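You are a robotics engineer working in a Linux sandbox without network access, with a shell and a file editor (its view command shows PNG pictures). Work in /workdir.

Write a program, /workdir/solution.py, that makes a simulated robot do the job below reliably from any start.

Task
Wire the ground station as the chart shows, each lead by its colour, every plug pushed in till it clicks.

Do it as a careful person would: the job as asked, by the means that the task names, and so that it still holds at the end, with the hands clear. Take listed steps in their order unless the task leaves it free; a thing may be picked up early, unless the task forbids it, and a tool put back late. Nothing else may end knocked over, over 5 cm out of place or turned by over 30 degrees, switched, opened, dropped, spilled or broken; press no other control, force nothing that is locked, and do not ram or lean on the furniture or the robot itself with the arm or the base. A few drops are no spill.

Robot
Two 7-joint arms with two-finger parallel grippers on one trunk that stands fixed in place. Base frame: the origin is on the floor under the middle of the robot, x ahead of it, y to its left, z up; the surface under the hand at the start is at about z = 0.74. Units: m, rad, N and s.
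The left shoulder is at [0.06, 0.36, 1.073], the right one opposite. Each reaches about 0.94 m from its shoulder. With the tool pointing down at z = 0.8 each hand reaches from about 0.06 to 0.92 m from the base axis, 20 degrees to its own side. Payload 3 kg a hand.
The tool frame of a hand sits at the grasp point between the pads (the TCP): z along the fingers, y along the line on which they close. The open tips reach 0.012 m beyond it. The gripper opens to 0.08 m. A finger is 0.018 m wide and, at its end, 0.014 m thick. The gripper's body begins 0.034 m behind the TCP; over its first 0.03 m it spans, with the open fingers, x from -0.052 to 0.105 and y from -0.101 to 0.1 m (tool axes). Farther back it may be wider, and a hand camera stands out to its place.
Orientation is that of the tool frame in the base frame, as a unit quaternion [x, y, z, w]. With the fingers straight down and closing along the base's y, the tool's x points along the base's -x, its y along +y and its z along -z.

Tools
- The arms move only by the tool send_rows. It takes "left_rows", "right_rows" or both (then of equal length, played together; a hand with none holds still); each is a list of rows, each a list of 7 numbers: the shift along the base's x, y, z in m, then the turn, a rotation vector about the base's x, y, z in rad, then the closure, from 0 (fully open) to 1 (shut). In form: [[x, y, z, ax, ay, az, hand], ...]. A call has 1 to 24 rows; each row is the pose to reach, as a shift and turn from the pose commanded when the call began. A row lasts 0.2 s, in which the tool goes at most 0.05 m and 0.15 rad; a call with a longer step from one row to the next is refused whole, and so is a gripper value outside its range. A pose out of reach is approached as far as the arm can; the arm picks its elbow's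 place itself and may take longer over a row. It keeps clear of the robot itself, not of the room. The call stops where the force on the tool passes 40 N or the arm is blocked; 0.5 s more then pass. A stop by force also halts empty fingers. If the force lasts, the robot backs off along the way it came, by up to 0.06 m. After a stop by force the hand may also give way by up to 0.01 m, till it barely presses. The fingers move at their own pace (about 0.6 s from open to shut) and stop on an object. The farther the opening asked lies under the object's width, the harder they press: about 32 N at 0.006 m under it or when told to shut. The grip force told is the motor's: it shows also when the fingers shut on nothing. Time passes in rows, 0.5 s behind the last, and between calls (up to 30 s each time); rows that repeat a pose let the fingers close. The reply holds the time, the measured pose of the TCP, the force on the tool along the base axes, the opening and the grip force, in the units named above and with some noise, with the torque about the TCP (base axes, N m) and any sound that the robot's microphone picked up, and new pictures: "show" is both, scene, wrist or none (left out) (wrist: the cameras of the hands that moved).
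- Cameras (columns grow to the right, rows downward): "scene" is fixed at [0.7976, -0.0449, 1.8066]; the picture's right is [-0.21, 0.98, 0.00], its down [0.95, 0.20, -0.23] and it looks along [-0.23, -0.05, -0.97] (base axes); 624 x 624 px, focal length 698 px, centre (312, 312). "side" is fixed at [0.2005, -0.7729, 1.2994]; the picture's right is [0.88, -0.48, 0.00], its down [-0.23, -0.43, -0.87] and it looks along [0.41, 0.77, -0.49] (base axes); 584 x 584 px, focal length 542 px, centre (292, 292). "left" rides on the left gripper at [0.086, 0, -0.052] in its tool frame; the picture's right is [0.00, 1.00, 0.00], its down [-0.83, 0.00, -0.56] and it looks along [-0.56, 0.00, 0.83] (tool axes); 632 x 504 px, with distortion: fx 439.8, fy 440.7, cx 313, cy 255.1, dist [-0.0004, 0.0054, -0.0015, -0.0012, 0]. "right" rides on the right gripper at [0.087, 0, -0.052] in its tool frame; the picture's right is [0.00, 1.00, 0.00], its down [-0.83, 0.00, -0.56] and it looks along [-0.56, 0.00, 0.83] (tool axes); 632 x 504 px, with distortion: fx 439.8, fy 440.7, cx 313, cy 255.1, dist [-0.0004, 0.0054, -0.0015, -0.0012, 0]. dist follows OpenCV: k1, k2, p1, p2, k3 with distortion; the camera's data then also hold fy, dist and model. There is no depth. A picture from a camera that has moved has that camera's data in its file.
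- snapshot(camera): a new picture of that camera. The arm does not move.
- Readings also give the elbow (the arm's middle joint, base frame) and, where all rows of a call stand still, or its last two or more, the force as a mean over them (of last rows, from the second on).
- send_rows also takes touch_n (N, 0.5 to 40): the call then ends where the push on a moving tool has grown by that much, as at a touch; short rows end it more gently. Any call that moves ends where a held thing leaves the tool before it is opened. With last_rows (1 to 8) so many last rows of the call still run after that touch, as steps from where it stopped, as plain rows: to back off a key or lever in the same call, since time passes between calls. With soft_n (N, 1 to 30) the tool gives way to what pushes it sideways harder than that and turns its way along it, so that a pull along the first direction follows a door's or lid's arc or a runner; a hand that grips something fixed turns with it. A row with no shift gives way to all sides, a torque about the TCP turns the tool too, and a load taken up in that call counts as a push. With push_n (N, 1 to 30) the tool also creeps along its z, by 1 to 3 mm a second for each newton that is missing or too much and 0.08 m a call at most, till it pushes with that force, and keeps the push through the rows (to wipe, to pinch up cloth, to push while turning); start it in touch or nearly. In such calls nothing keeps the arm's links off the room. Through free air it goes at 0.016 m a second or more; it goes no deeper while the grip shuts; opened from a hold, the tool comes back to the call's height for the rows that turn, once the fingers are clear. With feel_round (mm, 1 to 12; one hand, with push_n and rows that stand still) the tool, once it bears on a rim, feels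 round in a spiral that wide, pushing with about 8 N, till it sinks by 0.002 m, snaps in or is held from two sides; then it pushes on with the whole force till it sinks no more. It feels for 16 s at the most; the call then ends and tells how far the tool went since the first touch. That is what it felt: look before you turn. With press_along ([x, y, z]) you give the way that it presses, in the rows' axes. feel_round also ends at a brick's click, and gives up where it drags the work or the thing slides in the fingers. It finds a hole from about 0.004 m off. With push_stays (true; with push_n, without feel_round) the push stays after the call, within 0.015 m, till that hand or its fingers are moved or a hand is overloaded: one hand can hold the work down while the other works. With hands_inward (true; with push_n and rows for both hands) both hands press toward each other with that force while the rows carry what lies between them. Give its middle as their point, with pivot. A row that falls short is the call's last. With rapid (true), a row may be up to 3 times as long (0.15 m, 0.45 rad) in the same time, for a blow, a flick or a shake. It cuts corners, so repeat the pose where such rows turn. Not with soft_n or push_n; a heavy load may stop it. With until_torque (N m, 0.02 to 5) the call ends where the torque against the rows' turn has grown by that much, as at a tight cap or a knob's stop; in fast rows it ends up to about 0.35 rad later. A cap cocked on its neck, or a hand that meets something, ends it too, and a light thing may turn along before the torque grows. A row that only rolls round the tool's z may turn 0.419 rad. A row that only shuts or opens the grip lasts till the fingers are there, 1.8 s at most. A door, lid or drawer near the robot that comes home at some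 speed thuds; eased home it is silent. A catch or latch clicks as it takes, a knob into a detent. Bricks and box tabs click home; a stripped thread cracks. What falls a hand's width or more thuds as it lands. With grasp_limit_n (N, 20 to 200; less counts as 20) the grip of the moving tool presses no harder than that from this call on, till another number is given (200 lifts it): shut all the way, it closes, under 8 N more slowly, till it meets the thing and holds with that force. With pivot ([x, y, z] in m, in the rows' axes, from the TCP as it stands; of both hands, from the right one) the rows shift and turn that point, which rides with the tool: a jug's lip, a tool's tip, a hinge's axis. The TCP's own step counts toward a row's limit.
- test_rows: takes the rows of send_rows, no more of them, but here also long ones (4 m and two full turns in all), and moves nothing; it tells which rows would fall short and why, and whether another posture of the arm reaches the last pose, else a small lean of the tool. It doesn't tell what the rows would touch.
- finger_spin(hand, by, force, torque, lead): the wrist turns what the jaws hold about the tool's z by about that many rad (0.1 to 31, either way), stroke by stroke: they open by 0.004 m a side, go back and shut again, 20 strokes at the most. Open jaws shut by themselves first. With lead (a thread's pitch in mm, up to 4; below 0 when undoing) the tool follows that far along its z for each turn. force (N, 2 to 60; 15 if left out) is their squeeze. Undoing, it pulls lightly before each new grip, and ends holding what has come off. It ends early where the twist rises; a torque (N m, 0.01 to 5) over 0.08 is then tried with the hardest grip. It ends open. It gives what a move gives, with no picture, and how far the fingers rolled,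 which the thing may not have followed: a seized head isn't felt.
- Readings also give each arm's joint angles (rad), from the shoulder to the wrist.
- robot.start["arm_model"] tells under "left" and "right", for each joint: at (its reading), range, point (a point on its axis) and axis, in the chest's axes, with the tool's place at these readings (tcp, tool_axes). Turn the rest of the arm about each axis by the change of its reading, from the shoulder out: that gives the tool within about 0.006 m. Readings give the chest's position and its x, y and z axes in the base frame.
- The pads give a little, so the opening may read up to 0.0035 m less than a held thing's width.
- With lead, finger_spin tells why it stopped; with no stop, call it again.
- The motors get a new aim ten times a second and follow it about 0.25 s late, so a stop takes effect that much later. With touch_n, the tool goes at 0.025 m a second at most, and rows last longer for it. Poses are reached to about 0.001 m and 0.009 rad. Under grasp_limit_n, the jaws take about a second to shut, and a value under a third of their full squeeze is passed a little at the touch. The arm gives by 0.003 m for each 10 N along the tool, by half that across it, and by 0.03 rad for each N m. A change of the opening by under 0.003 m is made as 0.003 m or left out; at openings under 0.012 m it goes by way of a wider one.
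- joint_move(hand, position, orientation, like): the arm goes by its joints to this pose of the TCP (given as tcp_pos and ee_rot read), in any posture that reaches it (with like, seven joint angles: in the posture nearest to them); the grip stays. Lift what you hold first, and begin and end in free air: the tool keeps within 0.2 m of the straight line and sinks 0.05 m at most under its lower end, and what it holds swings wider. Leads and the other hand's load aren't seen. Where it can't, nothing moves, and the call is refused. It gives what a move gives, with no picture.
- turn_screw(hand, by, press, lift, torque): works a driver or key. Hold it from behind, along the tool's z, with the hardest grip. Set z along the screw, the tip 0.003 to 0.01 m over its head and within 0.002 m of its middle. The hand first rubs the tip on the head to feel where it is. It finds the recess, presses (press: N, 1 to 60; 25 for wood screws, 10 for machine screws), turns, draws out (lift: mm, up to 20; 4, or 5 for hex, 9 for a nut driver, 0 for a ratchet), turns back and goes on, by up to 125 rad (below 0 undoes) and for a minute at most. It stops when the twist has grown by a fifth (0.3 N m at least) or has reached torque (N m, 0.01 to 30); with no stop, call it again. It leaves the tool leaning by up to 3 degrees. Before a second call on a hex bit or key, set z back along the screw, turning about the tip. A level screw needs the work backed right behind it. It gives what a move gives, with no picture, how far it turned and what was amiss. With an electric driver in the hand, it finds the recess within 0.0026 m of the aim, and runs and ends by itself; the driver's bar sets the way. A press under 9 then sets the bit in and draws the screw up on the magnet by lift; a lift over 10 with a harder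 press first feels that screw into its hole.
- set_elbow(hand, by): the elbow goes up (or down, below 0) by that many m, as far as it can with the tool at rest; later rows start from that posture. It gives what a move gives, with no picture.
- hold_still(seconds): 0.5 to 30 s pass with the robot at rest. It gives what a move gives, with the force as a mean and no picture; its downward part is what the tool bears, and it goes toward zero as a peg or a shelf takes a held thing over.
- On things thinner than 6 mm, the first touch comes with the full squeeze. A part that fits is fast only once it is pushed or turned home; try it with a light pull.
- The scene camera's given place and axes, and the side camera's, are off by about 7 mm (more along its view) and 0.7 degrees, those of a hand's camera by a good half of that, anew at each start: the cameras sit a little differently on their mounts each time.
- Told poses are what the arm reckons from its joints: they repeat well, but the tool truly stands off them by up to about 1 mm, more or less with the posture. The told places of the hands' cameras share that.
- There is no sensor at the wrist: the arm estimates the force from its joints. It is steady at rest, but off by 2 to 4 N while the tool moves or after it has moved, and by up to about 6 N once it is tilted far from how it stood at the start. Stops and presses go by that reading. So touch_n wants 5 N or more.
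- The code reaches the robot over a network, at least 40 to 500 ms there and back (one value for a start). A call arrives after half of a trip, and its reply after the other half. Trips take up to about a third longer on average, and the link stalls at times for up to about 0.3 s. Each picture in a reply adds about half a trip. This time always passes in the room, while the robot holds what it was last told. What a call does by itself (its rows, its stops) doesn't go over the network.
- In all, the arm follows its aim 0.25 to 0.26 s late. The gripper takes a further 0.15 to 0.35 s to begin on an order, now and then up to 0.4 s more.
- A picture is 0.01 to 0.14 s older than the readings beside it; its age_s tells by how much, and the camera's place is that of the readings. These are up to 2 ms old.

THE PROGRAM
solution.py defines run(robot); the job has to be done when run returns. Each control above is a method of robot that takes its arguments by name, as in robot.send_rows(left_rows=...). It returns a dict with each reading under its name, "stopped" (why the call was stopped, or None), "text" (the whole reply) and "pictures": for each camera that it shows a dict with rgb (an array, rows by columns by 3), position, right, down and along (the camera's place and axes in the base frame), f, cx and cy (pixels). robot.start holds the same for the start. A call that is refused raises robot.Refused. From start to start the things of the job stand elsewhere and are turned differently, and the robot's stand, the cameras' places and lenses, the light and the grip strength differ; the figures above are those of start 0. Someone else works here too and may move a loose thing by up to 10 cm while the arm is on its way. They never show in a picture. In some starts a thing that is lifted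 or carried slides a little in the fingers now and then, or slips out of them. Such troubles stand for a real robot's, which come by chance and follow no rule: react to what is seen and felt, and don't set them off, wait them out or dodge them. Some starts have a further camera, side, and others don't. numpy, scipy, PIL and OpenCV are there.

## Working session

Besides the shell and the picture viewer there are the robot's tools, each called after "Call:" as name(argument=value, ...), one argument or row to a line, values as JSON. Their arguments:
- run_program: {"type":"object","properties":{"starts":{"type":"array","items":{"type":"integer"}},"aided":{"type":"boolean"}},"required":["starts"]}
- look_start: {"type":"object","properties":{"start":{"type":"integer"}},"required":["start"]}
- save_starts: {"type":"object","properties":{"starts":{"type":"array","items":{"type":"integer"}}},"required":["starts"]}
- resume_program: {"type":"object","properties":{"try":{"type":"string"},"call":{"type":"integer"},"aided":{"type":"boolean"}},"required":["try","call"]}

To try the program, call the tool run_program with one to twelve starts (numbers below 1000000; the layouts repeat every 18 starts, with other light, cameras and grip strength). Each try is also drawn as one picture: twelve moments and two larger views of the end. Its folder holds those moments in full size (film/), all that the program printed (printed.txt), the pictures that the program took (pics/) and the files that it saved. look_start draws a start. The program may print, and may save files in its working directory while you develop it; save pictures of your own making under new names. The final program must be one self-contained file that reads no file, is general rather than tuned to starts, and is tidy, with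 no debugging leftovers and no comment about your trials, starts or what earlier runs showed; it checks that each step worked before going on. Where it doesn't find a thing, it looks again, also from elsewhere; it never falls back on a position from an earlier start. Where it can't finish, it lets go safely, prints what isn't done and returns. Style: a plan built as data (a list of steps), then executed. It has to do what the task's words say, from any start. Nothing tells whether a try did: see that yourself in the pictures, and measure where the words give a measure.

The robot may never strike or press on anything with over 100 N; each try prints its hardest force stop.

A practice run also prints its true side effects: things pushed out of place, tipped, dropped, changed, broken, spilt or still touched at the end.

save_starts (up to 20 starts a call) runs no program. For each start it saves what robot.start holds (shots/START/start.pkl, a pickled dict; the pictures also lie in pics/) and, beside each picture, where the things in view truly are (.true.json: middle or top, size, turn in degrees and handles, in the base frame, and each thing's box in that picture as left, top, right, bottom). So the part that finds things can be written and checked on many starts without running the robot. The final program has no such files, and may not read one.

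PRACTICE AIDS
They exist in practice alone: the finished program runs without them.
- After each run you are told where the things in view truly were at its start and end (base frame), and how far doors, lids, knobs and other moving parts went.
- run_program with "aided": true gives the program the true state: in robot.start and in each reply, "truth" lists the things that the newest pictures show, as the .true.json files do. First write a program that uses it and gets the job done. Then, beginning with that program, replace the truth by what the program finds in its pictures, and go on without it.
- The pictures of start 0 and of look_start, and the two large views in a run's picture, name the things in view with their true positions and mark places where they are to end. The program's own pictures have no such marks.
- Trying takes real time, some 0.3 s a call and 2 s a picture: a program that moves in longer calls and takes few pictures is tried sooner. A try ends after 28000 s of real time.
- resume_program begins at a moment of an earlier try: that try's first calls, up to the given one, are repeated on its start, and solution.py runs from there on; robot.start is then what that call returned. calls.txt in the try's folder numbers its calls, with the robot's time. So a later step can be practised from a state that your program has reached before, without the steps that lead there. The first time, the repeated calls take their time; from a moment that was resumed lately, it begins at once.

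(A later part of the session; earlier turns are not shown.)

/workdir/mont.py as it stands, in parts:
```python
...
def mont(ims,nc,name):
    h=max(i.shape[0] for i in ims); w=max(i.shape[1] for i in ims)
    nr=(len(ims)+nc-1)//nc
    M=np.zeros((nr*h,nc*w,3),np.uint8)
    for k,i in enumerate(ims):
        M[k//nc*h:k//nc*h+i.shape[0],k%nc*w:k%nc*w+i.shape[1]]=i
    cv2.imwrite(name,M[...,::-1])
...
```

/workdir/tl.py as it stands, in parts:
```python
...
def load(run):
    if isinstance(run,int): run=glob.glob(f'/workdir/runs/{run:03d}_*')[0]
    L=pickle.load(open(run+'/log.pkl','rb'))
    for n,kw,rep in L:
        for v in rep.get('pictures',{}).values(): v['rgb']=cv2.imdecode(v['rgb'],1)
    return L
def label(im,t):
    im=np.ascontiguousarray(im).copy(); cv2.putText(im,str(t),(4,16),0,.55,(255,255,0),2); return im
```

View /workdir/v/w.png

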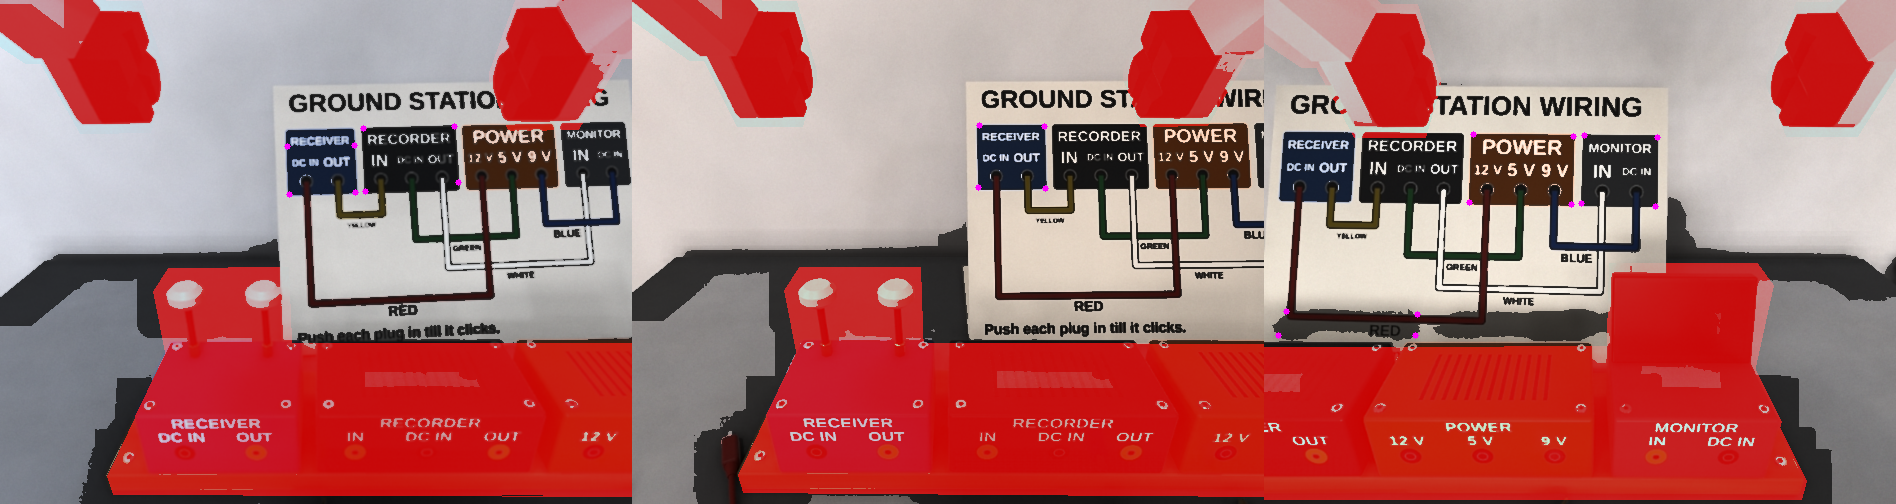

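```bash
cd /workdir && ls -la . src runs && cat build.sh && cat src/a_base.py src/b_view.py
```

```text
.:
total 144
drwxr-xr-x  8 agent agent  4096 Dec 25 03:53 .
drwxr-xr-x 22 root  root   4096 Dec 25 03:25 ..
-rwxr-xr-x  1 agent agent   282 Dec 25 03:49 build.sh
-rw-r--r--  1 agent agent  3630 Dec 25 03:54 cal.pkl
-rw-r--r--  1 agent agent 25628 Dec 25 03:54 core.py
-rw-r--r--  1 agent agent  1645 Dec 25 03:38 exb.py
-rw-r--r--  1 agent agent  1402 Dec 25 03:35 explore_base.py
-rw-r--r--  1 agent agent   597 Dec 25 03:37 geo.pkl
-rw-r--r--  1 agent agent  3497 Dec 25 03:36 geo.py
-rw-r--r--  1 agent agent  1303 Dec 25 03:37 geo2.py
-rw-r--r--  1 agent agent   978 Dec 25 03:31 m2.py
-rw-r--r--  1 agent agent   696 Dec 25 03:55 m3.py
-rw-r--r--  1 agent agent   885 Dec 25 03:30 mont.py
drwxr-xr-x  2 agent agent  4096 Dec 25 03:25 pics
drwxr-xr-x 15 agent agent  4096 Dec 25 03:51 runs
drwxr-xr-x 20 agent agent  4096 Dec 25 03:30 shots
-rw-r--r--  1 agent agent 27002 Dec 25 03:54 solution.py
drwxr-xr-x  2 agent agent  4096 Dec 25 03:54 src
drwxr-xr-x  3 agent agent  4096 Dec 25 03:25 start0
-rw-r--r--  1 agent agent   264 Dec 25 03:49 t1.py
-rw-r--r--  1 agent agent  2009 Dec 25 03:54 t2.py
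-rw-r--r--  1 agent agent   505 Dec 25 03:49 tl.py
drwxr-xr-x  2 agent agent  4096 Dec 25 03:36 v

runs:
total 60
drwxr-xr-x 15 agent agent 4096 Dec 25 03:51 .
drwxr-xr-x  8 agent agent 4096 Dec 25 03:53 ..
drwxr-xr-x  4 agent agent 4096 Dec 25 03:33 002_start0
drwxr-xr-x  4 agent agent 4096 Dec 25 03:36 003_start0
drwxr-xr-x  4 agent agent 4096 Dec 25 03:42 004_start0
drwxr-xr-x  4 agent agent 4096 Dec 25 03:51 005_start1
drwxr-xr-x  4 agent agent 4096 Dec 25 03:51 005_start10
drwxr-xr-x  4 agent agent 4096 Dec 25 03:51 005_start13
drwxr-xr-x  4 agent agent 4096 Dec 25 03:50 005_start15
drwxr-xr-x  4 agent agent 4096 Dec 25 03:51 005_start17
drwxr-xr-x  4 agent agent 4096 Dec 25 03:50 005_start2
drwxr-xr-x  4 agent agent 4096 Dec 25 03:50 005_start3
drwxr-xr-x  4 agent agent 4096 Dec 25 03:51 005_start4
drwxr-xr-x  4 agent agent 4096 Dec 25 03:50 005_start7
drwxr-xr-x  4 agent agent 4096 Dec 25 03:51 005_start9

src:
total 52
drwxr-xr-x 2 agent agent 4096 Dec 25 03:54 .
drwxr-xr-x 8 agent agent 4096 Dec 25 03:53 ..
-rw-r--r-- 1 agent agent 3585 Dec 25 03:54 a_base.py
-rw-r--r-- 1 agent agent 4890 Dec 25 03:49 b_view.py
-rw-r--r-- 1 agent agent 8240 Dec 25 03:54 c_station.py
-rw-r--r-- 1 agent agent 3786 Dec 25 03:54 d_chart.py
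-rw-r--r-- 1 agent agent 1374 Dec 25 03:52 dev.py
-rw-r--r-- 1 agent agent  771 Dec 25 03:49 exp_survey.py
-rw-r--r-- 1 agent agent 4356 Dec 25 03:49 m_arms.py
#!/bin/bash
# usage: build.sh [dev|final] [main file]
cd /workdir
cat src/[a-y]_*.py ${2:-src/z_main.py} > core.py
if [ "$1" = final ]; then cp core.py solution.py; else cat core.py src/dev.py > solution.py; fi
python3 -c "import ast;ast.parse(open('/workdir/solution.py').read())"
"""Wire the ground station as its chart shows.

The hand cameras are calibrated on the fingers and the sockets, the chart is
read, and a list of steps is made from it. Each plug is then found, pulled clear
if it is hemmed in, taken from above, measured in the fingers and pushed home.

Units are m, rad, N and s. A hand pose is (x, y, z, yaw, pitch): at yaw and
pitch 0 the fingers point down, and a pitch above 0 swings them forward.
Station coordinates run into the units (u), to the left (v) and up from the
table (w), from the middle of the row of sockets.
"""
from collections import namedtuple
from dataclasses import dataclass

import cv2
import numpy as np
from scipy.optimize import least_squares
from scipy.spatial.transform import Rotation

HANDS = ("left", "right")
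SIDE = {"left": 1.0, "right": -1.0}
TABLE_Z = 0.74
OPEN = 0.08
UP = np.array([0.0, 0.0, 1.0])
deg = np.radians

# The station: each unit with its colour, its ends in v and its sockets, from left to right.
Unit = namedtuple("Unit", "name colour left right sockets")
Socket = namedtuple("Socket", "name v kind")
UNITS = (
    Unit("RECEIVER", "blue", 0.2915, 0.1780, (("DC IN", 0.2625, "barrel"), ("OUT", 0.2105, "jack"))),
    Unit("RECORDER", "dark", 0.1655, 0.0075,
         (("IN", 0.1385, "jack"), ("DC IN", 0.0865, "barrel"), ("OUT", 0.0345, "jack"))),
    Unit("POWER", "orange", -0.0040, -0.1665,
         (("12 V", -0.0335, "barrel"), ("5 V", -0.0855, "barrel"), ("9 V", -0.1375, "barrel"))),
    Unit("MONITOR", "dark", -0.1795, -0.2935, (("IN", -0.2105, "jack"), ("DC IN", -0.2625, "barrel"))),
)
SOCKETS = tuple(Socket(f"{unit.name} {name}", v, kind) for unit in UNITS for name, v, kind in unit.sockets)
SOCKET_HEIGHT = 0.042
UNIT_HEIGHT, UNIT_DEPTH = 0.078, 0.080
BOARD_HEIGHT = 0.020
# What stands in a hand's way, as (lowest, highest) corners: the board, the units, the aerials and the screen.
STATION_BOXES = np.array([[[-0.002, -0.323, 0.0], [0.120, 0.323, BOARD_HEIGHT]],
                          [[0.0, -0.294, 0.0], [UNIT_DEPTH, 0.292, UNIT_HEIGHT]],
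                          [[0.044, 0.188, 0.0], [0.078, 0.282, 0.152]],
                          [[0.052, -0.294, 0.0], [0.085, -0.179, 0.155]]])

# The leads' colours, each with its hue and the span around it in degrees; white is told by its brightness.
HUES = {"red": (358, 13), "yellow": (49, 9), "green": (132, 35), "blue": (224, 20)}
COLOURS = (*HUES, "white")


class Trouble(Exception):
    """Something that a step needs can't be found or done."""


def heading(yaw):
    return np.array([np.cos(yaw), np.sin(yaw), 0.0])


def wrap(angle):
    return (angle + np.pi) % (2 * np.pi) - np.pi


def tool_axes(yaw, pitch):
    """The tool frame's axes, as columns in the base frame."""
    return Rotation.from_euler("ZY", [yaw, np.pi - pitch]).as_matrix()


def grid(*axes):
    """All points with these coordinates, as rows."""
    return np.stack(np.meshgrid(*axes, indexing="ij"), -1).reshape(-1, len(axes))


@dataclass
class Frame:
    """A level frame: its origin in the base frame and its turn about the vertical."""
    origin: np.ndarray
    yaw: float

    @property
    def axes(self):
        c, s = np.cos(self.yaw), np.sin(self.yaw)
        return np.array([[c, -s, 0.0], [s, c, 0.0], [0.0, 0.0, 1.0]])

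    def to_base(self, points):
        return np.asarray(points) @ self.axes.T + self.origin

    def to_local(self, points):
        return (np.asarray(points) - self.origin) @ self.axes

    def pose(self, u, v, w, yaw=0.0, pitch=0.0):
        return np.array([*self.to_base([u, v, w]), self.yaw + yaw, pitch])


# ---------------------------------------------------------------- pictures

class View:
    """A hand camera's picture. `mount` is the camera's error: a turn and a shift in its own axes."""

    def __init__(self, reply, hand, mount):
        picture = reply["pictures"][hand]
        self.hand = hand
        self.rgb = np.asarray(picture["rgb"])[..., :3]
        self.focal = np.array([picture["f"], picture.get("fy", picture["f"])])
        self.centre = np.array([picture["cx"], picture["cy"]]) - 0.5
        self.dist = np.asarray(picture.get("dist", np.zeros(5)), float)
        told = np.column_stack([picture[name] for name in ("right", "down", "along")])
        self.told_axes = Rotation.from_matrix(told).as_matrix()
        self.told_position = np.asarray(picture["position"], float)
        self.tcp = np.asarray(reply[f"{hand}_tcp_pos"], float)
        self.tool = Rotation.from_quat(reply[f"{hand}_ee_rot"]).as_matrix()
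        self.opening = reply[f"{hand}_width"]
        self.set_mount(mount)

    def set_mount(self, mount):
        self.axes = self.told_axes @ Rotation.from_rotvec(mount[:3]).as_matrix()
        self.position = self.told_position + self.told_axes @ mount[3:]

    def from_tool(self, points):
        return np.asarray(points) @ self.tool.T + self.tcp

    def project(self, points):
        local = (np.asarray(points) - self.position) @ self.axes
        x, y = np.moveaxis(np.clip(local[..., :2] / np.maximum(local[..., 2:], 1e-3), -3, 3), -1, 0)
        k1, k2, p1, p2, k3 = self.dist
        r2 = np.minimum(x * x + y * y, 1.5)
        gain = 1 + r2 * (k1 + r2 * (k2 + r2 * k3))
        return np.stack([x * gain + 2 * p1 * x * y + p2 * (r2 + 2 * x * x),
                         y * gain + 2 * p2 * x * y + p1 * (r2 + 2 * y * y)], -1) * self.focal + self.centre

    def rays(self, pixels):
        flat = (np.asarray(pixels) - self.centre) / self.focal
        return np.concatenate([flat, np.ones_like(flat[..., :1])], -1) @ self.axes.T

    def on_level(self, pixels, z):
        """Where the rays through these pixels come down to the height z."""
        rays = self.rays(pixels)
        return self.position + rays * (z - self.position[2]) / np.minimum(rays[..., 2:], -0.02)

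    def sample(self, image, points, outside=0):
        return read(image, self.project(points), outside)

    def cover(self, solids, margin=0):
        """The pixels that these convex solids, given by their corners, would take up."""
        mask = np.zeros(self.rgb.shape[:2], np.uint8)
        for corners in solids:
            cv2.fillConvexPoly(mask, cv2.convexHull(np.round(self.project(corners)).astype(np.int32)), 1)
        return cv2.dilate(mask, np.ones((2 * margin + 1,) * 2, np.uint8)) > 0

    def fingers(self, margin=4):
        """The pixels that the fingers hide."""
        half = self.opening / 2
        solids = []
        for side in (1, -1):
            tip = grid([-0.009, 0.009], side * (half + np.array([0.0, 0.0135])), [-0.0065, 0.011])
            neck = grid([-0.0095, 0.0095], side * (half + np.array([0.0075, 0.016])), [-0.006])
            root = grid([-0.011, 0.011], side * (half + np.array([0.020, 0.031])), [-0.026])
            solids += [self.from_tool(tip), self.from_tool(np.vstack([neck, root]))]
        return self.cover(solids, margin)

    def balanced(self):
        """The picture, smoothed and with its greys made neutral, in the range 0 to 1."""
        image = cv2.GaussianBlur(self.rgb.astype(np.float32) / 255, (0, 0), 0.7)
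        pixels = image[::4, ::4].reshape(-1, 3)
        pale = pixels[np.ptp(pixels, axis=1) < 0.35 * pixels.max(axis=1)]
        grey = np.median(pale / (pale.mean(axis=1, keepdims=True) + 1e-6), axis=0) if len(pale) else 1.0
        return (image / grey).astype(np.float32)


def read(image, pixels, outside=0):
    """The image's values at these pixel positions, interpolated."""
    pixels = np.asarray(pixels, np.float32)
    count = pixels.size // 2
    padded = np.resize(pixels, (-(-count // 512), 512, 2))
    values = cv2.remap(np.asarray(image, np.float32), padded, None, cv2.INTER_LINEAR,
                       borderMode=cv2.BORDER_CONSTANT, borderValue=(outside,) * 4)
    return values.reshape(-1, *image.shape[2:])[:count].reshape(pixels.shape[:-1] + image.shape[2:])


def hue_mask(hsv, hue, span, saturation):
    return (np.abs((hsv[..., 0] - hue + 180) % 360 - 180) < span) & (hsv[..., 1] > saturation)


def paint_masks(view):
    """The pixels that have the colours of the blue and the orange unit."""
    hsv = cv2.cvtColor(view.balanced(), cv2.COLOR_RGB2HSV)
    return {"blue": hue_mask(hsv, 220, 22, 0.35), "orange": hue_mask(hsv, 22, 11, 0.55)}


def peak_offset(before, at, after):
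    """Where the parabola through three evenly spaced values peaks, from the middle one."""
    return 0.5 * (before - after) / np.minimum(before - 2 * at + after, -1e-9)
```

```bash
cd /workdir && cat src/c_station.py src/d_chart.py src/m_arms.py src/dev.py src/exp_survey.py tl.py t2.py
```

```text
# ---------------------------------------------------------------- station and calibration

def unit_points(unit):
    """Points on a unit's top and front, and points just beside it, in station coordinates."""
    across = np.linspace(unit.right + 0.004, unit.left - 0.004, 12)
    deep = np.linspace(0.004, UNIT_DEPTH - 0.004, 7)
    inside = np.vstack([grid(deep, across, [UNIT_HEIGHT]), grid([0.0], across, [0.024, 0.032, 0.052])])
    outside = np.vstack([grid([UNIT_DEPTH + 0.005], across, [UNIT_HEIGHT]),
                         grid([0.0], across, [BOARD_HEIGHT - 0.007]),
                         grid(deep, [unit.right - 0.007, unit.left + 0.007], [UNIT_HEIGHT])])
    return inside, outside


def find_station(views):
    """The station's frame to within about a centimetre, from its coloured units, or None."""
    painted = [unit for unit in UNITS if unit.colour != "dark"]
    masks = [paint_masks(view) for view in views]
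    evidence = []
    for view, mask in zip(views, masks):
        hidden = view.fingers(margin=25)
        for unit in painted:
            image = cv2.GaussianBlur(np.where(hidden, 0, 2.0 * mask[unit.colour] - 1).astype(np.float32), (0, 0), 2)
            evidence.append((view, image, *unit_points(unit)))

    def score(guess):
        frame = Frame(np.array([guess[0], guess[1], TABLE_Z]), guess[2])
        return sum(view.sample(image, frame.to_base(inside)).mean()
                   - 0.5 * view.sample(image, frame.to_base(outside)).mean()
                   - 0.5 * np.abs(view.sample(image, frame.to_base(outside))).mean()
                   for view, image, inside, outside in evidence)

    guesses = []
    for view, mask in zip(views, masks):
        for unit in painted:
            _, _, stats, centres = cv2.connectedComponentsWithStats(mask[unit.colour].astype(np.uint8))
            for centre in centres[1:][stats[1:, cv2.CC_STAT_AREA] > 1500]:
                spot = view.on_level(centre, TABLE_Z + UNIT_HEIGHT)
                for yaw in deg([-30, -15, 0, 15, 30]):
                    origin = Frame(spot, yaw).to_base([-0.025, -(unit.left + unit.right) / 2, 0])
                    guesses.append(np.array([origin[0], origin[1], yaw]))
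    if not guesses:
        return None
    moves = np.vstack([np.zeros(3), np.diag([1, 1, 3.0]), -np.diag([1, 1, 3.0])])
    climbed = []
    for guess in sorted(guesses, key=score)[-4:]:
        for step in (0.02, 0.01, 0.005, 0.0025):
            for _ in range(12):
                better = max(guess + step * moves, key=score)
                if np.array_equal(better, guess):
                    break
                guess = better
        climbed.append(guess)
    best = max(climbed, key=score)
    return Frame(np.array([best[0], best[1], TABLE_Z]), best[2]) if score(best) > 0.8 else None


def ring_template(kind, offsets):
    """A socket's look, as weights over these offsets from its middle, and the colour mix it shows in."""
    radius = np.hypot(*np.meshgrid(offsets, offsets))
    if kind == "jack":
        shape = np.clip(0.5 + np.minimum(radius - 0.0029, 0.0075 - radius) / 0.0008, 0, 1)
        return shape, radius < 0.0100, np.array([0.5, 0.5, -1.0])
    return np.exp(-0.5 * ((radius - 0.0037) / 0.0006) ** 2), radius < 0.0066, np.array([0.2, 0.4, 0.4])


def spot_socket(view, station, socket, reach):
    """The pixel at which an empty socket shows, within `reach` of where it is expected, or None."""
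    step, half = 0.0003, 34
    count = half + int(reach / step)
    offsets = np.arange(-count, count + 1) * step
    face = station.to_base(grid([0.0], socket.v + offsets, SOCKET_HEIGHT + offsets)).reshape(len(offsets), -1, 3)
    shape, support, mix = ring_template(socket.kind, np.arange(-half, half + 1) * step)
    patch = view.sample(view.rgb @ mix, face)
    match = np.nan_to_num(cv2.matchTemplate(patch, shape.astype(np.float32), cv2.TM_CCOEFF_NORMED,
                                            mask=support.astype(np.float32)), nan=0, posinf=0, neginf=0)
    i, j = np.unravel_index(match.argmax(), match.shape)
    if match[i, j] < 0.75 or min(i, j) == 0 or max(i, j) == len(match) - 1:
        return None
    if view.sample(view.fingers(margin=6), face[i:i + 2 * half, j:j + 2 * half], outside=1).any():
        return None
    return view.project(station.to_base([
        0.0, socket.v + offsets[i + half] + step * peak_offset(*match[i - 1:i + 2, j]),
        SOCKET_HEIGHT + offsets[j + half] + step * peak_offset(*match[i, j - 1:j + 2])]))


# The two straight borders between a finger's black pad and its white back, in tool axes
# and outward from the pad's face.
PAD_BORDERS = np.array([[[0.0088, 0.0092, -0.0035], [0.0088, 0.0092, 0.0085]],
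                        [[0.0075, 0.0078, -0.0058], [-0.0065, 0.0078, -0.0058]]])


def pad_borders(view):
    """The ends of the fingers' four borders in the picture, as they are expected."""
    ends = [(PAD_BORDERS + [0, view.opening / 2, 0]) * [1, side, 1] for side in (1, -1)]
    return view.project(view.from_tool(np.concatenate(ends)))


def outward_normals(ends):
    along = ends[:, 1] - ends[:, 0]
    normals = np.column_stack([along[:, 1], -along[:, 0]]) / np.linalg.norm(along, axis=1)[:, None]
    return normals * (np.sign(normals[:, 0]) * [1, 1, -1, -1])[:, None]


def spot_pad_borders(view):
    """Points on the fingers' four borders as the picture shows them, or None."""
    image = np.log(cv2.GaussianBlur(view.rgb.mean(axis=2).astype(np.float32), (0, 0), 0.8) + 20)
    ends = pad_borders(view)
    normals = outward_normals(ends)[:, None]
    points = ends[:, :1] + np.linspace(0, 1, 12)[:, None] * (ends[:, 1:] - ends[:, :1])
    shifts = grid(*[np.arange(-60, 61, 1.5)] * 2)[:, None, None]
    for finger in (slice(0, 2), slice(2, 4)):
        moved = points[finger] + shifts
        rise = read(image, moved + 2.5 * normals[finger], 9) - read(image, moved - 2.5 * normals[finger], 9)
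        total = np.where(np.abs(rise) < 3, rise, 0).mean(axis=2).min(axis=1)
        if total.max() < 0.35:
            return None
        points[finger] += shifts[total.argmax()]
    steps = np.arange(-5, 5.1, 0.5)
    profile = np.exp(read(image, points[:, :, None] + steps[:, None] * normals[:, :, None]))
    rise = profile[..., 2:] - profile[..., :-2]
    weight = np.maximum(rise - 0.4 * rise.max(axis=2, keepdims=True), 1e-6)
    return points + ((weight @ steps[1:-1]) / weight.sum(axis=2))[..., None] * normals


def border_misses(view, points):
    ends = pad_borders(view)
    return ((points - ends[:, :1]) * outward_normals(ends)[:, None]).sum(axis=2).ravel()


def calibrate(views, station):
    """Fit one camera's mount, and the station as that arm reckons it, to its pictures of sockets and fingers."""
    borders = [(view, points) for view in views if (points := spot_pad_borders(view)) is not None]
    centres = np.array([[0.0, socket.v, SOCKET_HEIGHT] for socket in SOCKETS])
    prior = np.array([0, 0, 0, 0, 0, 0, *station.origin, station.yaw])
    spread = np.array([0.008, 0.008, 0.008, 0.005, 0.005, 0.005, 0.02, 0.02, 0.004, 0.03])

    def apply(change):
        values = prior + spread * change
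        for view in views:
            view.set_mount(values[:6])
        return values[:6], Frame(values[6:9], values[9])

    def misses(change, sightings):
        _, frame = apply(change)
        return np.concatenate([change] + [0.7 * border_misses(view, points) for view, points in borders]
                              + [1.2 * (view.project(frame.to_base(centres[i])) - pixel)
                                 for view, i, pixel in sightings])

    change, sightings = np.zeros(len(prior)), []
    for reach in (0.016, 0.004, 0.002, None):
        change = least_squares(misses, change, loss="soft_l1", args=(sightings,)).x
        mount, frame = apply(change)
        if reach:
            sightings = [(view, i, pixel) for view in views for i, socket in enumerate(SOCKETS)
                         if (pixel := spot_socket(view, frame, socket, reach)) is not None]
    good = [i for view, i, pixel in sightings
            if np.linalg.norm(view.project(frame.to_base(centres[i])) - pixel) < 3]
    return (mount, frame) if len(good) >= 10 and len(set(good)) >= 5 and len(borders) >= 2 else None


# ---------------------------------------------------------------- chart

def chart_blocks(view, station, hsv):
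    """The chart's unit blocks that show whole, each as its colour and its corners (lower two first, left first)."""
    paper = cv2.dilate(hsv[..., 2], np.ones((61, 61), np.uint8))
    ink = (hsv[..., 2] < 0.74 * paper) | (hsv[..., 1] > 0.35)
    _, labels, stats, _ = cv2.connectedComponentsWithStats((~ink).astype(np.uint8), connectivity=4)
    ink |= (stats[:, cv2.CC_STAT_AREA] < 350)[labels]
    hidden = view.fingers() | view.cover([station.to_base(grid(*box.T)) for box in STATION_BOXES])
    hidden[[0, -1]] = hidden[:, [0, -1]] = True
    solid = cv2.morphologyEx((ink & ~hidden).astype(np.uint8), cv2.MORPH_OPEN, np.ones((15, 15), np.uint8))
    near_hidden = cv2.dilate(hidden.astype(np.uint8), np.ones((5, 5), np.uint8))
    for contour in cv2.findContours(solid, cv2.RETR_EXTERNAL, cv2.CHAIN_APPROX_NONE)[0]:
        outline = contour[:, 0].astype(float)
        if not 1500 < cv2.contourArea(contour) < 25000 or read(near_hidden, outline).any():
            continue
        # The hand cameras' pictures stand on their heads: columns grow to the left, rows upward.
        corners = outline[(outline @ np.array([[1, -1], [-1, -1], [1, 1], [-1, 1]]).T).argmax(axis=0)]
        weights = grid(*[np.linspace(0.05, 0.95, 12)] * 2)
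        hue, saturation, _ = np.median(read(hsv, np.round(block_points(corners, weights))), axis=0)
        yield "dark" if saturation < 0.4 else "blue" if 190 < hue < 250 else "orange", corners


def block_points(corners, places):
    """Pixels for places given as shares of a block's width and height, from its lower left corner."""
    x, y = places[..., :1], places[..., 1:]
    return (corners[0] * (1 - x) + corners[1] * x) * (1 - y) + (corners[2] * (1 - x) + corners[3] * x) * y


def wires_below(image, corners, count):
    """The colours of `count` evenly spaced wires that leave a block at its foot, or None."""
    colours = []
    for port in range(count):
        places = grid((port + np.linspace(0.05, 0.95, 46)) / count, np.linspace(-0.24, -0.10, 6)).reshape(46, 6, 2)
        strip = read(image, block_points(corners, places)).mean(axis=1)
        hsv = cv2.cvtColor(strip[None], cv2.COLOR_RGB2HSV)[0]
        shade = strip.mean(axis=1) / np.median(strip.mean(axis=1))
        marked = np.flatnonzero((shade < 0.88) | (hsv[:, 1] > 0.35))
        if len(marked) < 2 or marked[0] < 8 or marked[-1] > 37 or marked[-1] - marked[0] < 4:
            return None
        counts = {colour: hue_mask(hsv, hue, span + 8, 0.35).sum() for colour, (hue, span) in HUES.items()}
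        colour = max(counts, key=counts.get)
        if counts[colour] < 3:
            colour = "white"
            if shade[marked[0]:marked[-1]].max() < 0.9:
                return None
        colours.append(colour)
    return tuple(colours)


def read_chart(views, station):
    """The lead colour that the chart gives each socket, or None if it can't be read in full."""
    readings = {unit: [] for unit in UNITS}
    for view in views:
        image = view.balanced()
        for colour, corners in chart_blocks(view, station, cv2.cvtColor(image, cv2.COLOR_RGB2HSV)):
            for unit in UNITS:
                if unit.colour == colour and (wires := wires_below(image, corners, len(unit.sockets))):
                    readings[unit].append(wires)
    if not all(readings.values()):
        return None
    colours = [colour for found in readings.values() for colour in max(found, key=found.count)]
    wiring = dict(zip(SOCKETS, colours))
    kinds = [[socket.kind for socket in SOCKETS if wiring[socket] == colour] for colour in set(colours)]
    return wiring if all(len(pair) == 2 and pair[0] == pair[1] for pair in kinds) else None


# ---------------------------------------------------------------- arms

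class Arms:
    """Moves the two hands along paths of poses and keeps the newest readings."""

    ROW_TIME, ROW_TURN, CALL_ROWS = 0.2, 0.125, 24

    def __init__(self, robot):
        self.robot = robot
        self.reply = robot.start
        self.mount = {hand: np.zeros(6) for hand in HANDS}
        self.closure = {hand: 1 - min(self.opening(hand), OPEN) / OPEN for hand in HANDS}
        self.pose = {hand: np.zeros(5) for hand in HANDS}
        self.aim = {}
        self.sounds = []
        for hand in HANDS:
            self.adopt_reading(hand)

    def tcp(self, hand):
        return np.asarray(self.reply[f"{hand}_tcp_pos"], float)

    def axes(self, hand):
        return Rotation.from_quat(self.reply[f"{hand}_ee_rot"]).as_matrix()

    def force(self, hand):
        return np.asarray(self.reply.get(f"{hand}_mean force", self.reply[f"{hand}_force"]), float)

    def opening(self, hand):
        return self.reply[f"{hand}_width"]

    def view(self, hand):
        if hand not in self.reply.get("pictures", {}):
            self.reply = {**self.reply, "pictures": self.robot.snapshot(camera=hand)["pictures"]}
        return View(self.reply, hand, self.mount[hand])

    def adopt_reading(self, hand):
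        """Take the measured pose for the commanded one, as after a stop."""
        axes = self.axes(hand)
        yaw = np.arctan2(-axes[0, 1], axes[1, 1])
        yaw = self.pose[hand][3] + wrap(yaw - self.pose[hand][3])
        pitch = np.arctan2(axes[:, 2] @ heading(yaw), -axes[2, 2])
        self.pose[hand] = np.array([*self.tcp(hand), yaw, pitch])
        self.aim[hand] = (self.tcp(hand), axes)

    def send(self, poses, **options):
        """Play one call of poses for each hand named; tell why it was stopped, if it was."""
        for hand, path in poses.items():
            position, axes = self.aim[hand]
            options[f"{hand}_rows"] = [
                [*map(float, pose[:3] - position),
                 *map(float, Rotation.from_matrix(tool_axes(*pose[3:]) @ axes.T).as_rotvec()),
                 float(self.closure[hand])] for pose in path]
        self.reply = self.robot.send_rows(**options)
        if self.reply.get("heard"):
            self.sounds.append(str(self.reply["heard"]))
        for hand, path in poses.items():
            if self.reply["stopped"] or "push_n" in options:
                self.adopt_reading(hand)
            else:
                self.pose[hand] = path[-1].copy()
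                self.aim[hand] = (path[-1][:3].copy(), tool_axes(*path[-1][3:]))
        return self.reply["stopped"]

    def spread(self, hand, waypoints, speed):
        """The poses, one a row, that lead a hand through the waypoints."""
        poses, last = [], self.pose[hand]
        for goal in waypoints:
            change = goal - last
            count = int(np.ceil(max(np.linalg.norm(change[:3]) / (speed * self.ROW_TIME),
                                    np.linalg.norm(change[3:]) / self.ROW_TURN, 1e-6)))
            poses += [last + change * (i + 1) / count for i in range(count)]
            last = goal
        return poses

    def move(self, paths, speed=0.2, look=False, rest=1, **options):
        """Lead each hand named through its waypoints; tell why that was stopped, if it was."""
        poses = {hand: self.spread(hand, waypoints, speed) for hand, waypoints in paths.items()}
        count = max(map(len, poses.values())) + rest
        poses = {hand: path + [path[-1]] * (count - len(path)) for hand, path in poses.items()}
        for first in range(0, count, self.CALL_ROWS):
            show = {"show": "wrist"} if look and first + self.CALL_ROWS >= count else {}
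            stopped = self.send({hand: path[first:first + self.CALL_ROWS] for hand, path in poses.items()},
                                **show, **options)
            if stopped:
                return stopped
        return None

    def set_opening(self, hand, opening):
        """Set the opening that the fingers go to during the next move."""
        self.closure[hand] = 1 - opening / OPEN

    def grip(self, hand, opening, look=False):
        """Bring the fingers to an opening, with the hand at rest."""
        self.set_opening(hand, opening)
        return self.move({hand: [self.pose[hand]]}, look=look, rest=2)



import pickle as _pickle, time as _time, builtins as _b
_real_run = run
class _Logged:
    def __init__(s, robot):
        s._r = robot; s.start = robot.start; s.Refused = robot.Refused
        s.log = [("start", {}, s.pack(robot.start))]
    def pack(s, rep):
        rep = dict(rep)
        if "pictures" in rep:
            rep["pictures"] = {c: {**v, "rgb": cv2.imencode(".png", np.asarray(v["rgb"]))[1]} for c, v in rep["pictures"].items()}
        return rep
    def __getattr__(s, name):
        f = getattr(s._r, name)
        def call(**kw):
            rep = f(**kw)
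            s.log.append((name, kw, s.pack(rep)))
            if rep.get("stopped") or rep.get("heard"):
                print("   <", str(rep.get("stopped"))[:110], rep.get("heard"))
            return rep
        return call
def run(robot):
    r = _Logged(robot)
    out = open("trace.txt", "w")
    lines = []
    def p(*a, **k):
        _b.print(f"[{len(r.log)-1} {r.log[-1][2].get('time_s')}]", *a, file=out, flush=True)
        lines.append(" ".join(map(str, a)))
    globals()["print"] = p
    np.set_printoptions(precision=4, suppress=True, linewidth=200)
    t = _time.time()
    try:
        _real_run(r)
    finally:
        _pickle.dump(r.log, open("log.pkl", "wb"))
        _b.print(f"real {_time.time()-t:.0f}s cpu {_time.process_time():.0f}s;", lines[-1][:200] if lines else "")

def run(robot):
    arms = Arms(robot)
    arms.move({h: [np.array([0.5, 0.2 * SIDE[h], 1.08, 0, deg(-3)])] for h in HANDS}, look=True)
    st = find_station([arms.view(h) for h in HANDS])
    print(st)
    def both(u, v, w, yaw, pitch, dv=0):
        print(arms.move({h: [st.pose(u, dv + v * SIDE[h], w, deg(yaw) * SIDE[h], deg(pitch))] for h in HANDS}, look=True),
              [np.round((arms.tcp(h) - arms.pose[h][:3]) * 1000, 1) for h in HANDS], [arms.reply[h + "_joint angles"] for h in HANDS])
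    both(-0.22, 0.21, 0.36, 0, -22)
    both(-0.12, 0.16, 0.31, 0, 30)
    both(-0.10, 0.16, 0.17, -28, 18)
    both(-0.10, 0.17, 0.17, 28, 18)
    both(-0.07, 0.20, 0.14, 0, 10)
    both(-0.08, 0.17, 0.14, 0, 10, dv=-0.09)
    both(-0.08, 0.17, 0.14, 0, 10, dv=0.09)
import pickle,glob,json,time,sys,numpy as np,cv2
from mont import mont
np.set_printoptions(precision=4,suppress=True,linewidth=200)
def load(run):
    if isinstance(run,int): run=glob.glob(f'/workdir/runs/{run:03d}_*')[0]
    L=pickle.load(open(run+'/log.pkl','rb'))
    for n,kw,rep in L:
        for v in rep.get('pictures',{}).values(): v['rgb']=cv2.imdecode(v['rgb'],1)
    return L
def label(im,t):
    im=np.ascontiguousarray(im).copy(); cv2.putText(im,str(t),(4,16),0,.55,(255,255,0),2); return im
from tl import *
from core import *
D={}
for s in [1,2,3,4,7,9,10,13,15,17]:
    L=load(f'runs/005_start{s}')
    st=find_station([View(L[1][2],h,np.zeros(6)) for h in HANDS])
    for h in HANDS:
        D[s,h]=calibrate([View(L[i][2],h,np.zeros(6)) for i in range(3,9)],st)
    V=[View(L[3][2],h,D[s,h][0]) for h in HANDS]
    w=read_chart(V,D[s,'left'][1]); print(s,w and ''.join(c[0] for c in w.values()),[[ (c,''.join(x[0] for x in (wires_below(v.balanced(),k,2) or wires_below(v.balanced(),k,3) or '-'))) for c,k in chart_blocks(v,D[s,'left'][1],cv2.cvtColor(v.balanced(),cv2.COLOR_RGB2HSV))] for v in V])
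pickle.dump(D,open('cal.pkl','wb'))
C={}
for s in [1,2,3,4,7,9,10,13,15,17]:
    L=load(f'runs/005_start{s}')
    for i in (1,2,3,5,6,7):
      for h in HANDS:
        v=View(L[i][2],h,D[s,h][0]); b=v.balanced(); hsv=cv2.cvtColor(b,cv2.COLOR_RGB2HSV); fg=v.fingers()
        bg=cv2.medianBlur((b.min(2).clip(0,1)*255).astype(np.uint8),101)/255
        for t in L[i][2]['truth']:
            if 'plug' in t['name']:
                P=np.array(t['centre'])+grid([-.003,0,.003],[-.003,0,.003],[0,.003])
                if v.sample(fg,P,1).any(): continue
                uv=np.round(v.project(P)); x=read(hsv,uv); x[:,0]=(x[:,0]+60)%360-60
                C.setdefault(t['name'],[]).append(np.c_[x,read(b.min(2)/bg,uv)])
        P=D[s,h][1].to_base(grid([-.002],np.linspace(-.3,.3,30),[.005,.01,.017])); P=P[v.sample(fg,P,1)==0]
        if len(P): C.setdefault('wood',[]).append(read(hsv,np.round(v.project(P))))
        P=D[s,h][1].to_base(grid([0],np.linspace(-.16,-.01,10),[.025,.03])); P=P[v.sample(fg,P,1)==0]
        if len(P): C.setdefault('orange',[]).append(read(hsv,np.round(v.project(P))))
        P=D[s,h][1].to_base(grid(np.linspace(-.3,-.01,10),np.linspace(-.5,.5,30),[0])); P=P[v.sample(fg,P,1)==0]
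        if len(P): C.setdefault('table',[]).append(read(hsv,np.round(v.project(P))))
for k,v in C.items(): print(k,np.percentile(np.vstack(v),[1,10,50,90,99],axis=0).T.round(2).tolist())
```

```bash
cd /workdir && cat > m4.py <<'E'
from tl import *
ims=[]
for s in range(18):
    d=pickle.load(open(f'shots/{s}/start.pkl','rb'))
    im=np.asarray(d['pictures']['scene']['rgb'])[...,:3]
    ims.append(label(im[60:400,40:600],s))
mont(ims[:9],3,'v/w.png'); mont(ims[9:],3,'v/w2.png')
E
python3 m4.py; cat mont.py; ls shots/0 shots/0/pics; cat shots/0/pics/*scene*.true.json | head -c 3000
```

```text
import pickle,numpy as np,cv2,sys
def mont(ims,nc,name):
    h=max(i.shape[0] for i in ims); w=max(i.shape[1] for i in ims)
    nr=(len(ims)+nc-1)//nc
    M=np.zeros((nr*h,nc*w,3),np.uint8)
    for k,i in enumerate(ims):
        M[k//nc*h:k//nc*h+i.shape[0],k%nc*w:k%nc*w+i.shape[1]]=i
    cv2.imwrite(name,M[...,::-1])
if __name__=='__main__':
    for g in range(3):
        ims=[]
        for s in range(g*6,g*6+6):
            S=pickle.load(open(f'shots/{s}/start.pkl','rb'))
            im=S['pictures']['scene']['rgb'].copy()
            cv2.putText(im,str(s),(5,25),0,1,(255,255,0),2)
            ims.append(im)
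            print(s,list(S['pictures']),S['left_tcp_pos'],S['right_tcp_pos'],S['chest position'] if 'chest position' in S else '', S['pictures']['scene']['position'],S['pictures']['left']['f'],S['pictures']['left']['rgb'].shape)
        mont(ims,3,f'v/scene{g}.png')
shots/0:
pics
start.pkl

shots/0/pics:
000_left.json
000_left.png
000_left.true.json
000_right.json
000_right.png
000_right.true.json
000_scene.json
000_scene.png
000_scene.true.json
000_side.json
000_side.png
000_side.true.json
{"time_s": 0.0, "things": [{"name": "yellow lead", "centre": [0.43, 0.052, 0.742], "corners": [[0.355, 0.091, 0.739], [0.347, 0.038, 0.739], [0.529, -0.01, 0.746], [0.543, 0.079, 0.746]], "top_z": 0.746, "box": [372, 206, 459, 328]}, {"name": "yellow plug", "centre": [0.567, 0.075, 0.746], "size": [0.012, 0.012, 0.052], "yaw": -99.0, "tilt": 90, "foot_top_z": [0.74, 0.752], "box": [416, 328, 429, 360]}, {"name": "yellow plug", "centre": [0.552, -0.013, 0.746], "size": [0.012, 0.012, 0.052], "yaw": -99.0, "tilt": 90, "foot_top_z": [0.74, 0.752], "box": [360, 307, 374, 339]}, {"name": "green lead", "centre": [0.496, -0.379, 0.744], "corners": [[0.575, -0.294, 0.746], [0.417, -0.374, 0.745], [0.447, -0.441, 0.742], [0.612, -0.376, 0.746]], "top_z": 0.746, "box": [124, 197, 188, 309]}, {"name": "green plug", "centre": [0.595, -0.285, 0.746], "size": [0.012, 0.012, 0.048], "yaw": -66.0, "tilt": 90, "foot_top_z": [0.74, 0.752], "box": [183, 298, 194, 328]}, {"name": "green plug", "centre": [0.632, -0.368, 0.746], "size": [0.012, 0.012, 0.048], "yaw": -66.0, "tilt": 90, "foot_top_z": [0.74, 0.752], "box": [126, 309, 137, 339]}, {"name": "white lead", "centre": [0.525, -0.306, 0.743], "corners": [[0.583, -0.199, 0.746], [0.449, -0.315, 0.742], [0.489, -0.378, 0.742], [0.641, -0.288, 0.746]],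 "top_z": 0.746, "box": [147, 255, 245, 340]}, {"name": "white plug", "centre": [0.603, -0.185, 0.746], "size": [0.012, 0.012, 0.052], "yaw": -53.0, "tilt": 90, "foot_top_z": [0.74, 0.752], "box": [243, 315, 258, 346]}, {"name": "white plug", "centre": [0.661, -0.275, 0.746], "size": [0.012, 0.012, 0.052], "yaw": -58.0, "tilt": 90, "foot_top_z": [0.74, 0.752], "box": [177, 339, 190, 372]}, {"name": "red lead", "centre": [0.576, 0.157, 0.743], "corners": [[0.498, 0.199, 0.742], [0.498, 0.136, 0.742], [0.69, 0.109, 0.746], [0.676, 0.198, 0.746]], "top_z": 0.746, "box": [428, 307, 512, 430]}, {"name": "red plug", "centre": [0.697, 0.201, 0.746], "size": [0.012, 0.012, 0.048], "yaw": -81.0, "tilt": 90, "foot_top_z": [0.74, 0.752], "box": [485, 430, 495, 463]}, {"name": "red plug", "centre": [0.711, 0.112, 0.746], "size": [0.012, 0.012, 0.048], "yaw": -81.0, "tilt": 90, "foot_top_z": [0.74, 0.752], "box": [424, 427, 434, 459]}, {"name": "blue lead", "centre": [0.541, -0.202, 0.744], "corners": [[0.637, -0.128, 0.746], [0.46, -0.186, 0.742], [0.473, -0.246, 0.745], [0.652, -0.224, 0.746]], "top_z": 0.746, "box": [215, 236, 284, 359]}, {"name": "blue plug", "centre": [0.658, -0.123, 0.746], "size": [0.012, 0.012, 0.048], "yaw": -76.0, "tilt": 90, "foot_top_z": [0.74, 0.752], "box": [278, 359, 287, 390]}, {"name": "blue plug", "centre": [0.672, -0.217, 0.746], "size": [0.012, 0.012, 0.048], "yaw": -69.0, "tilt": 90, "foot_top_z": [0.74, 0.752], "box": [215, 355, 225, 386]}]}
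```

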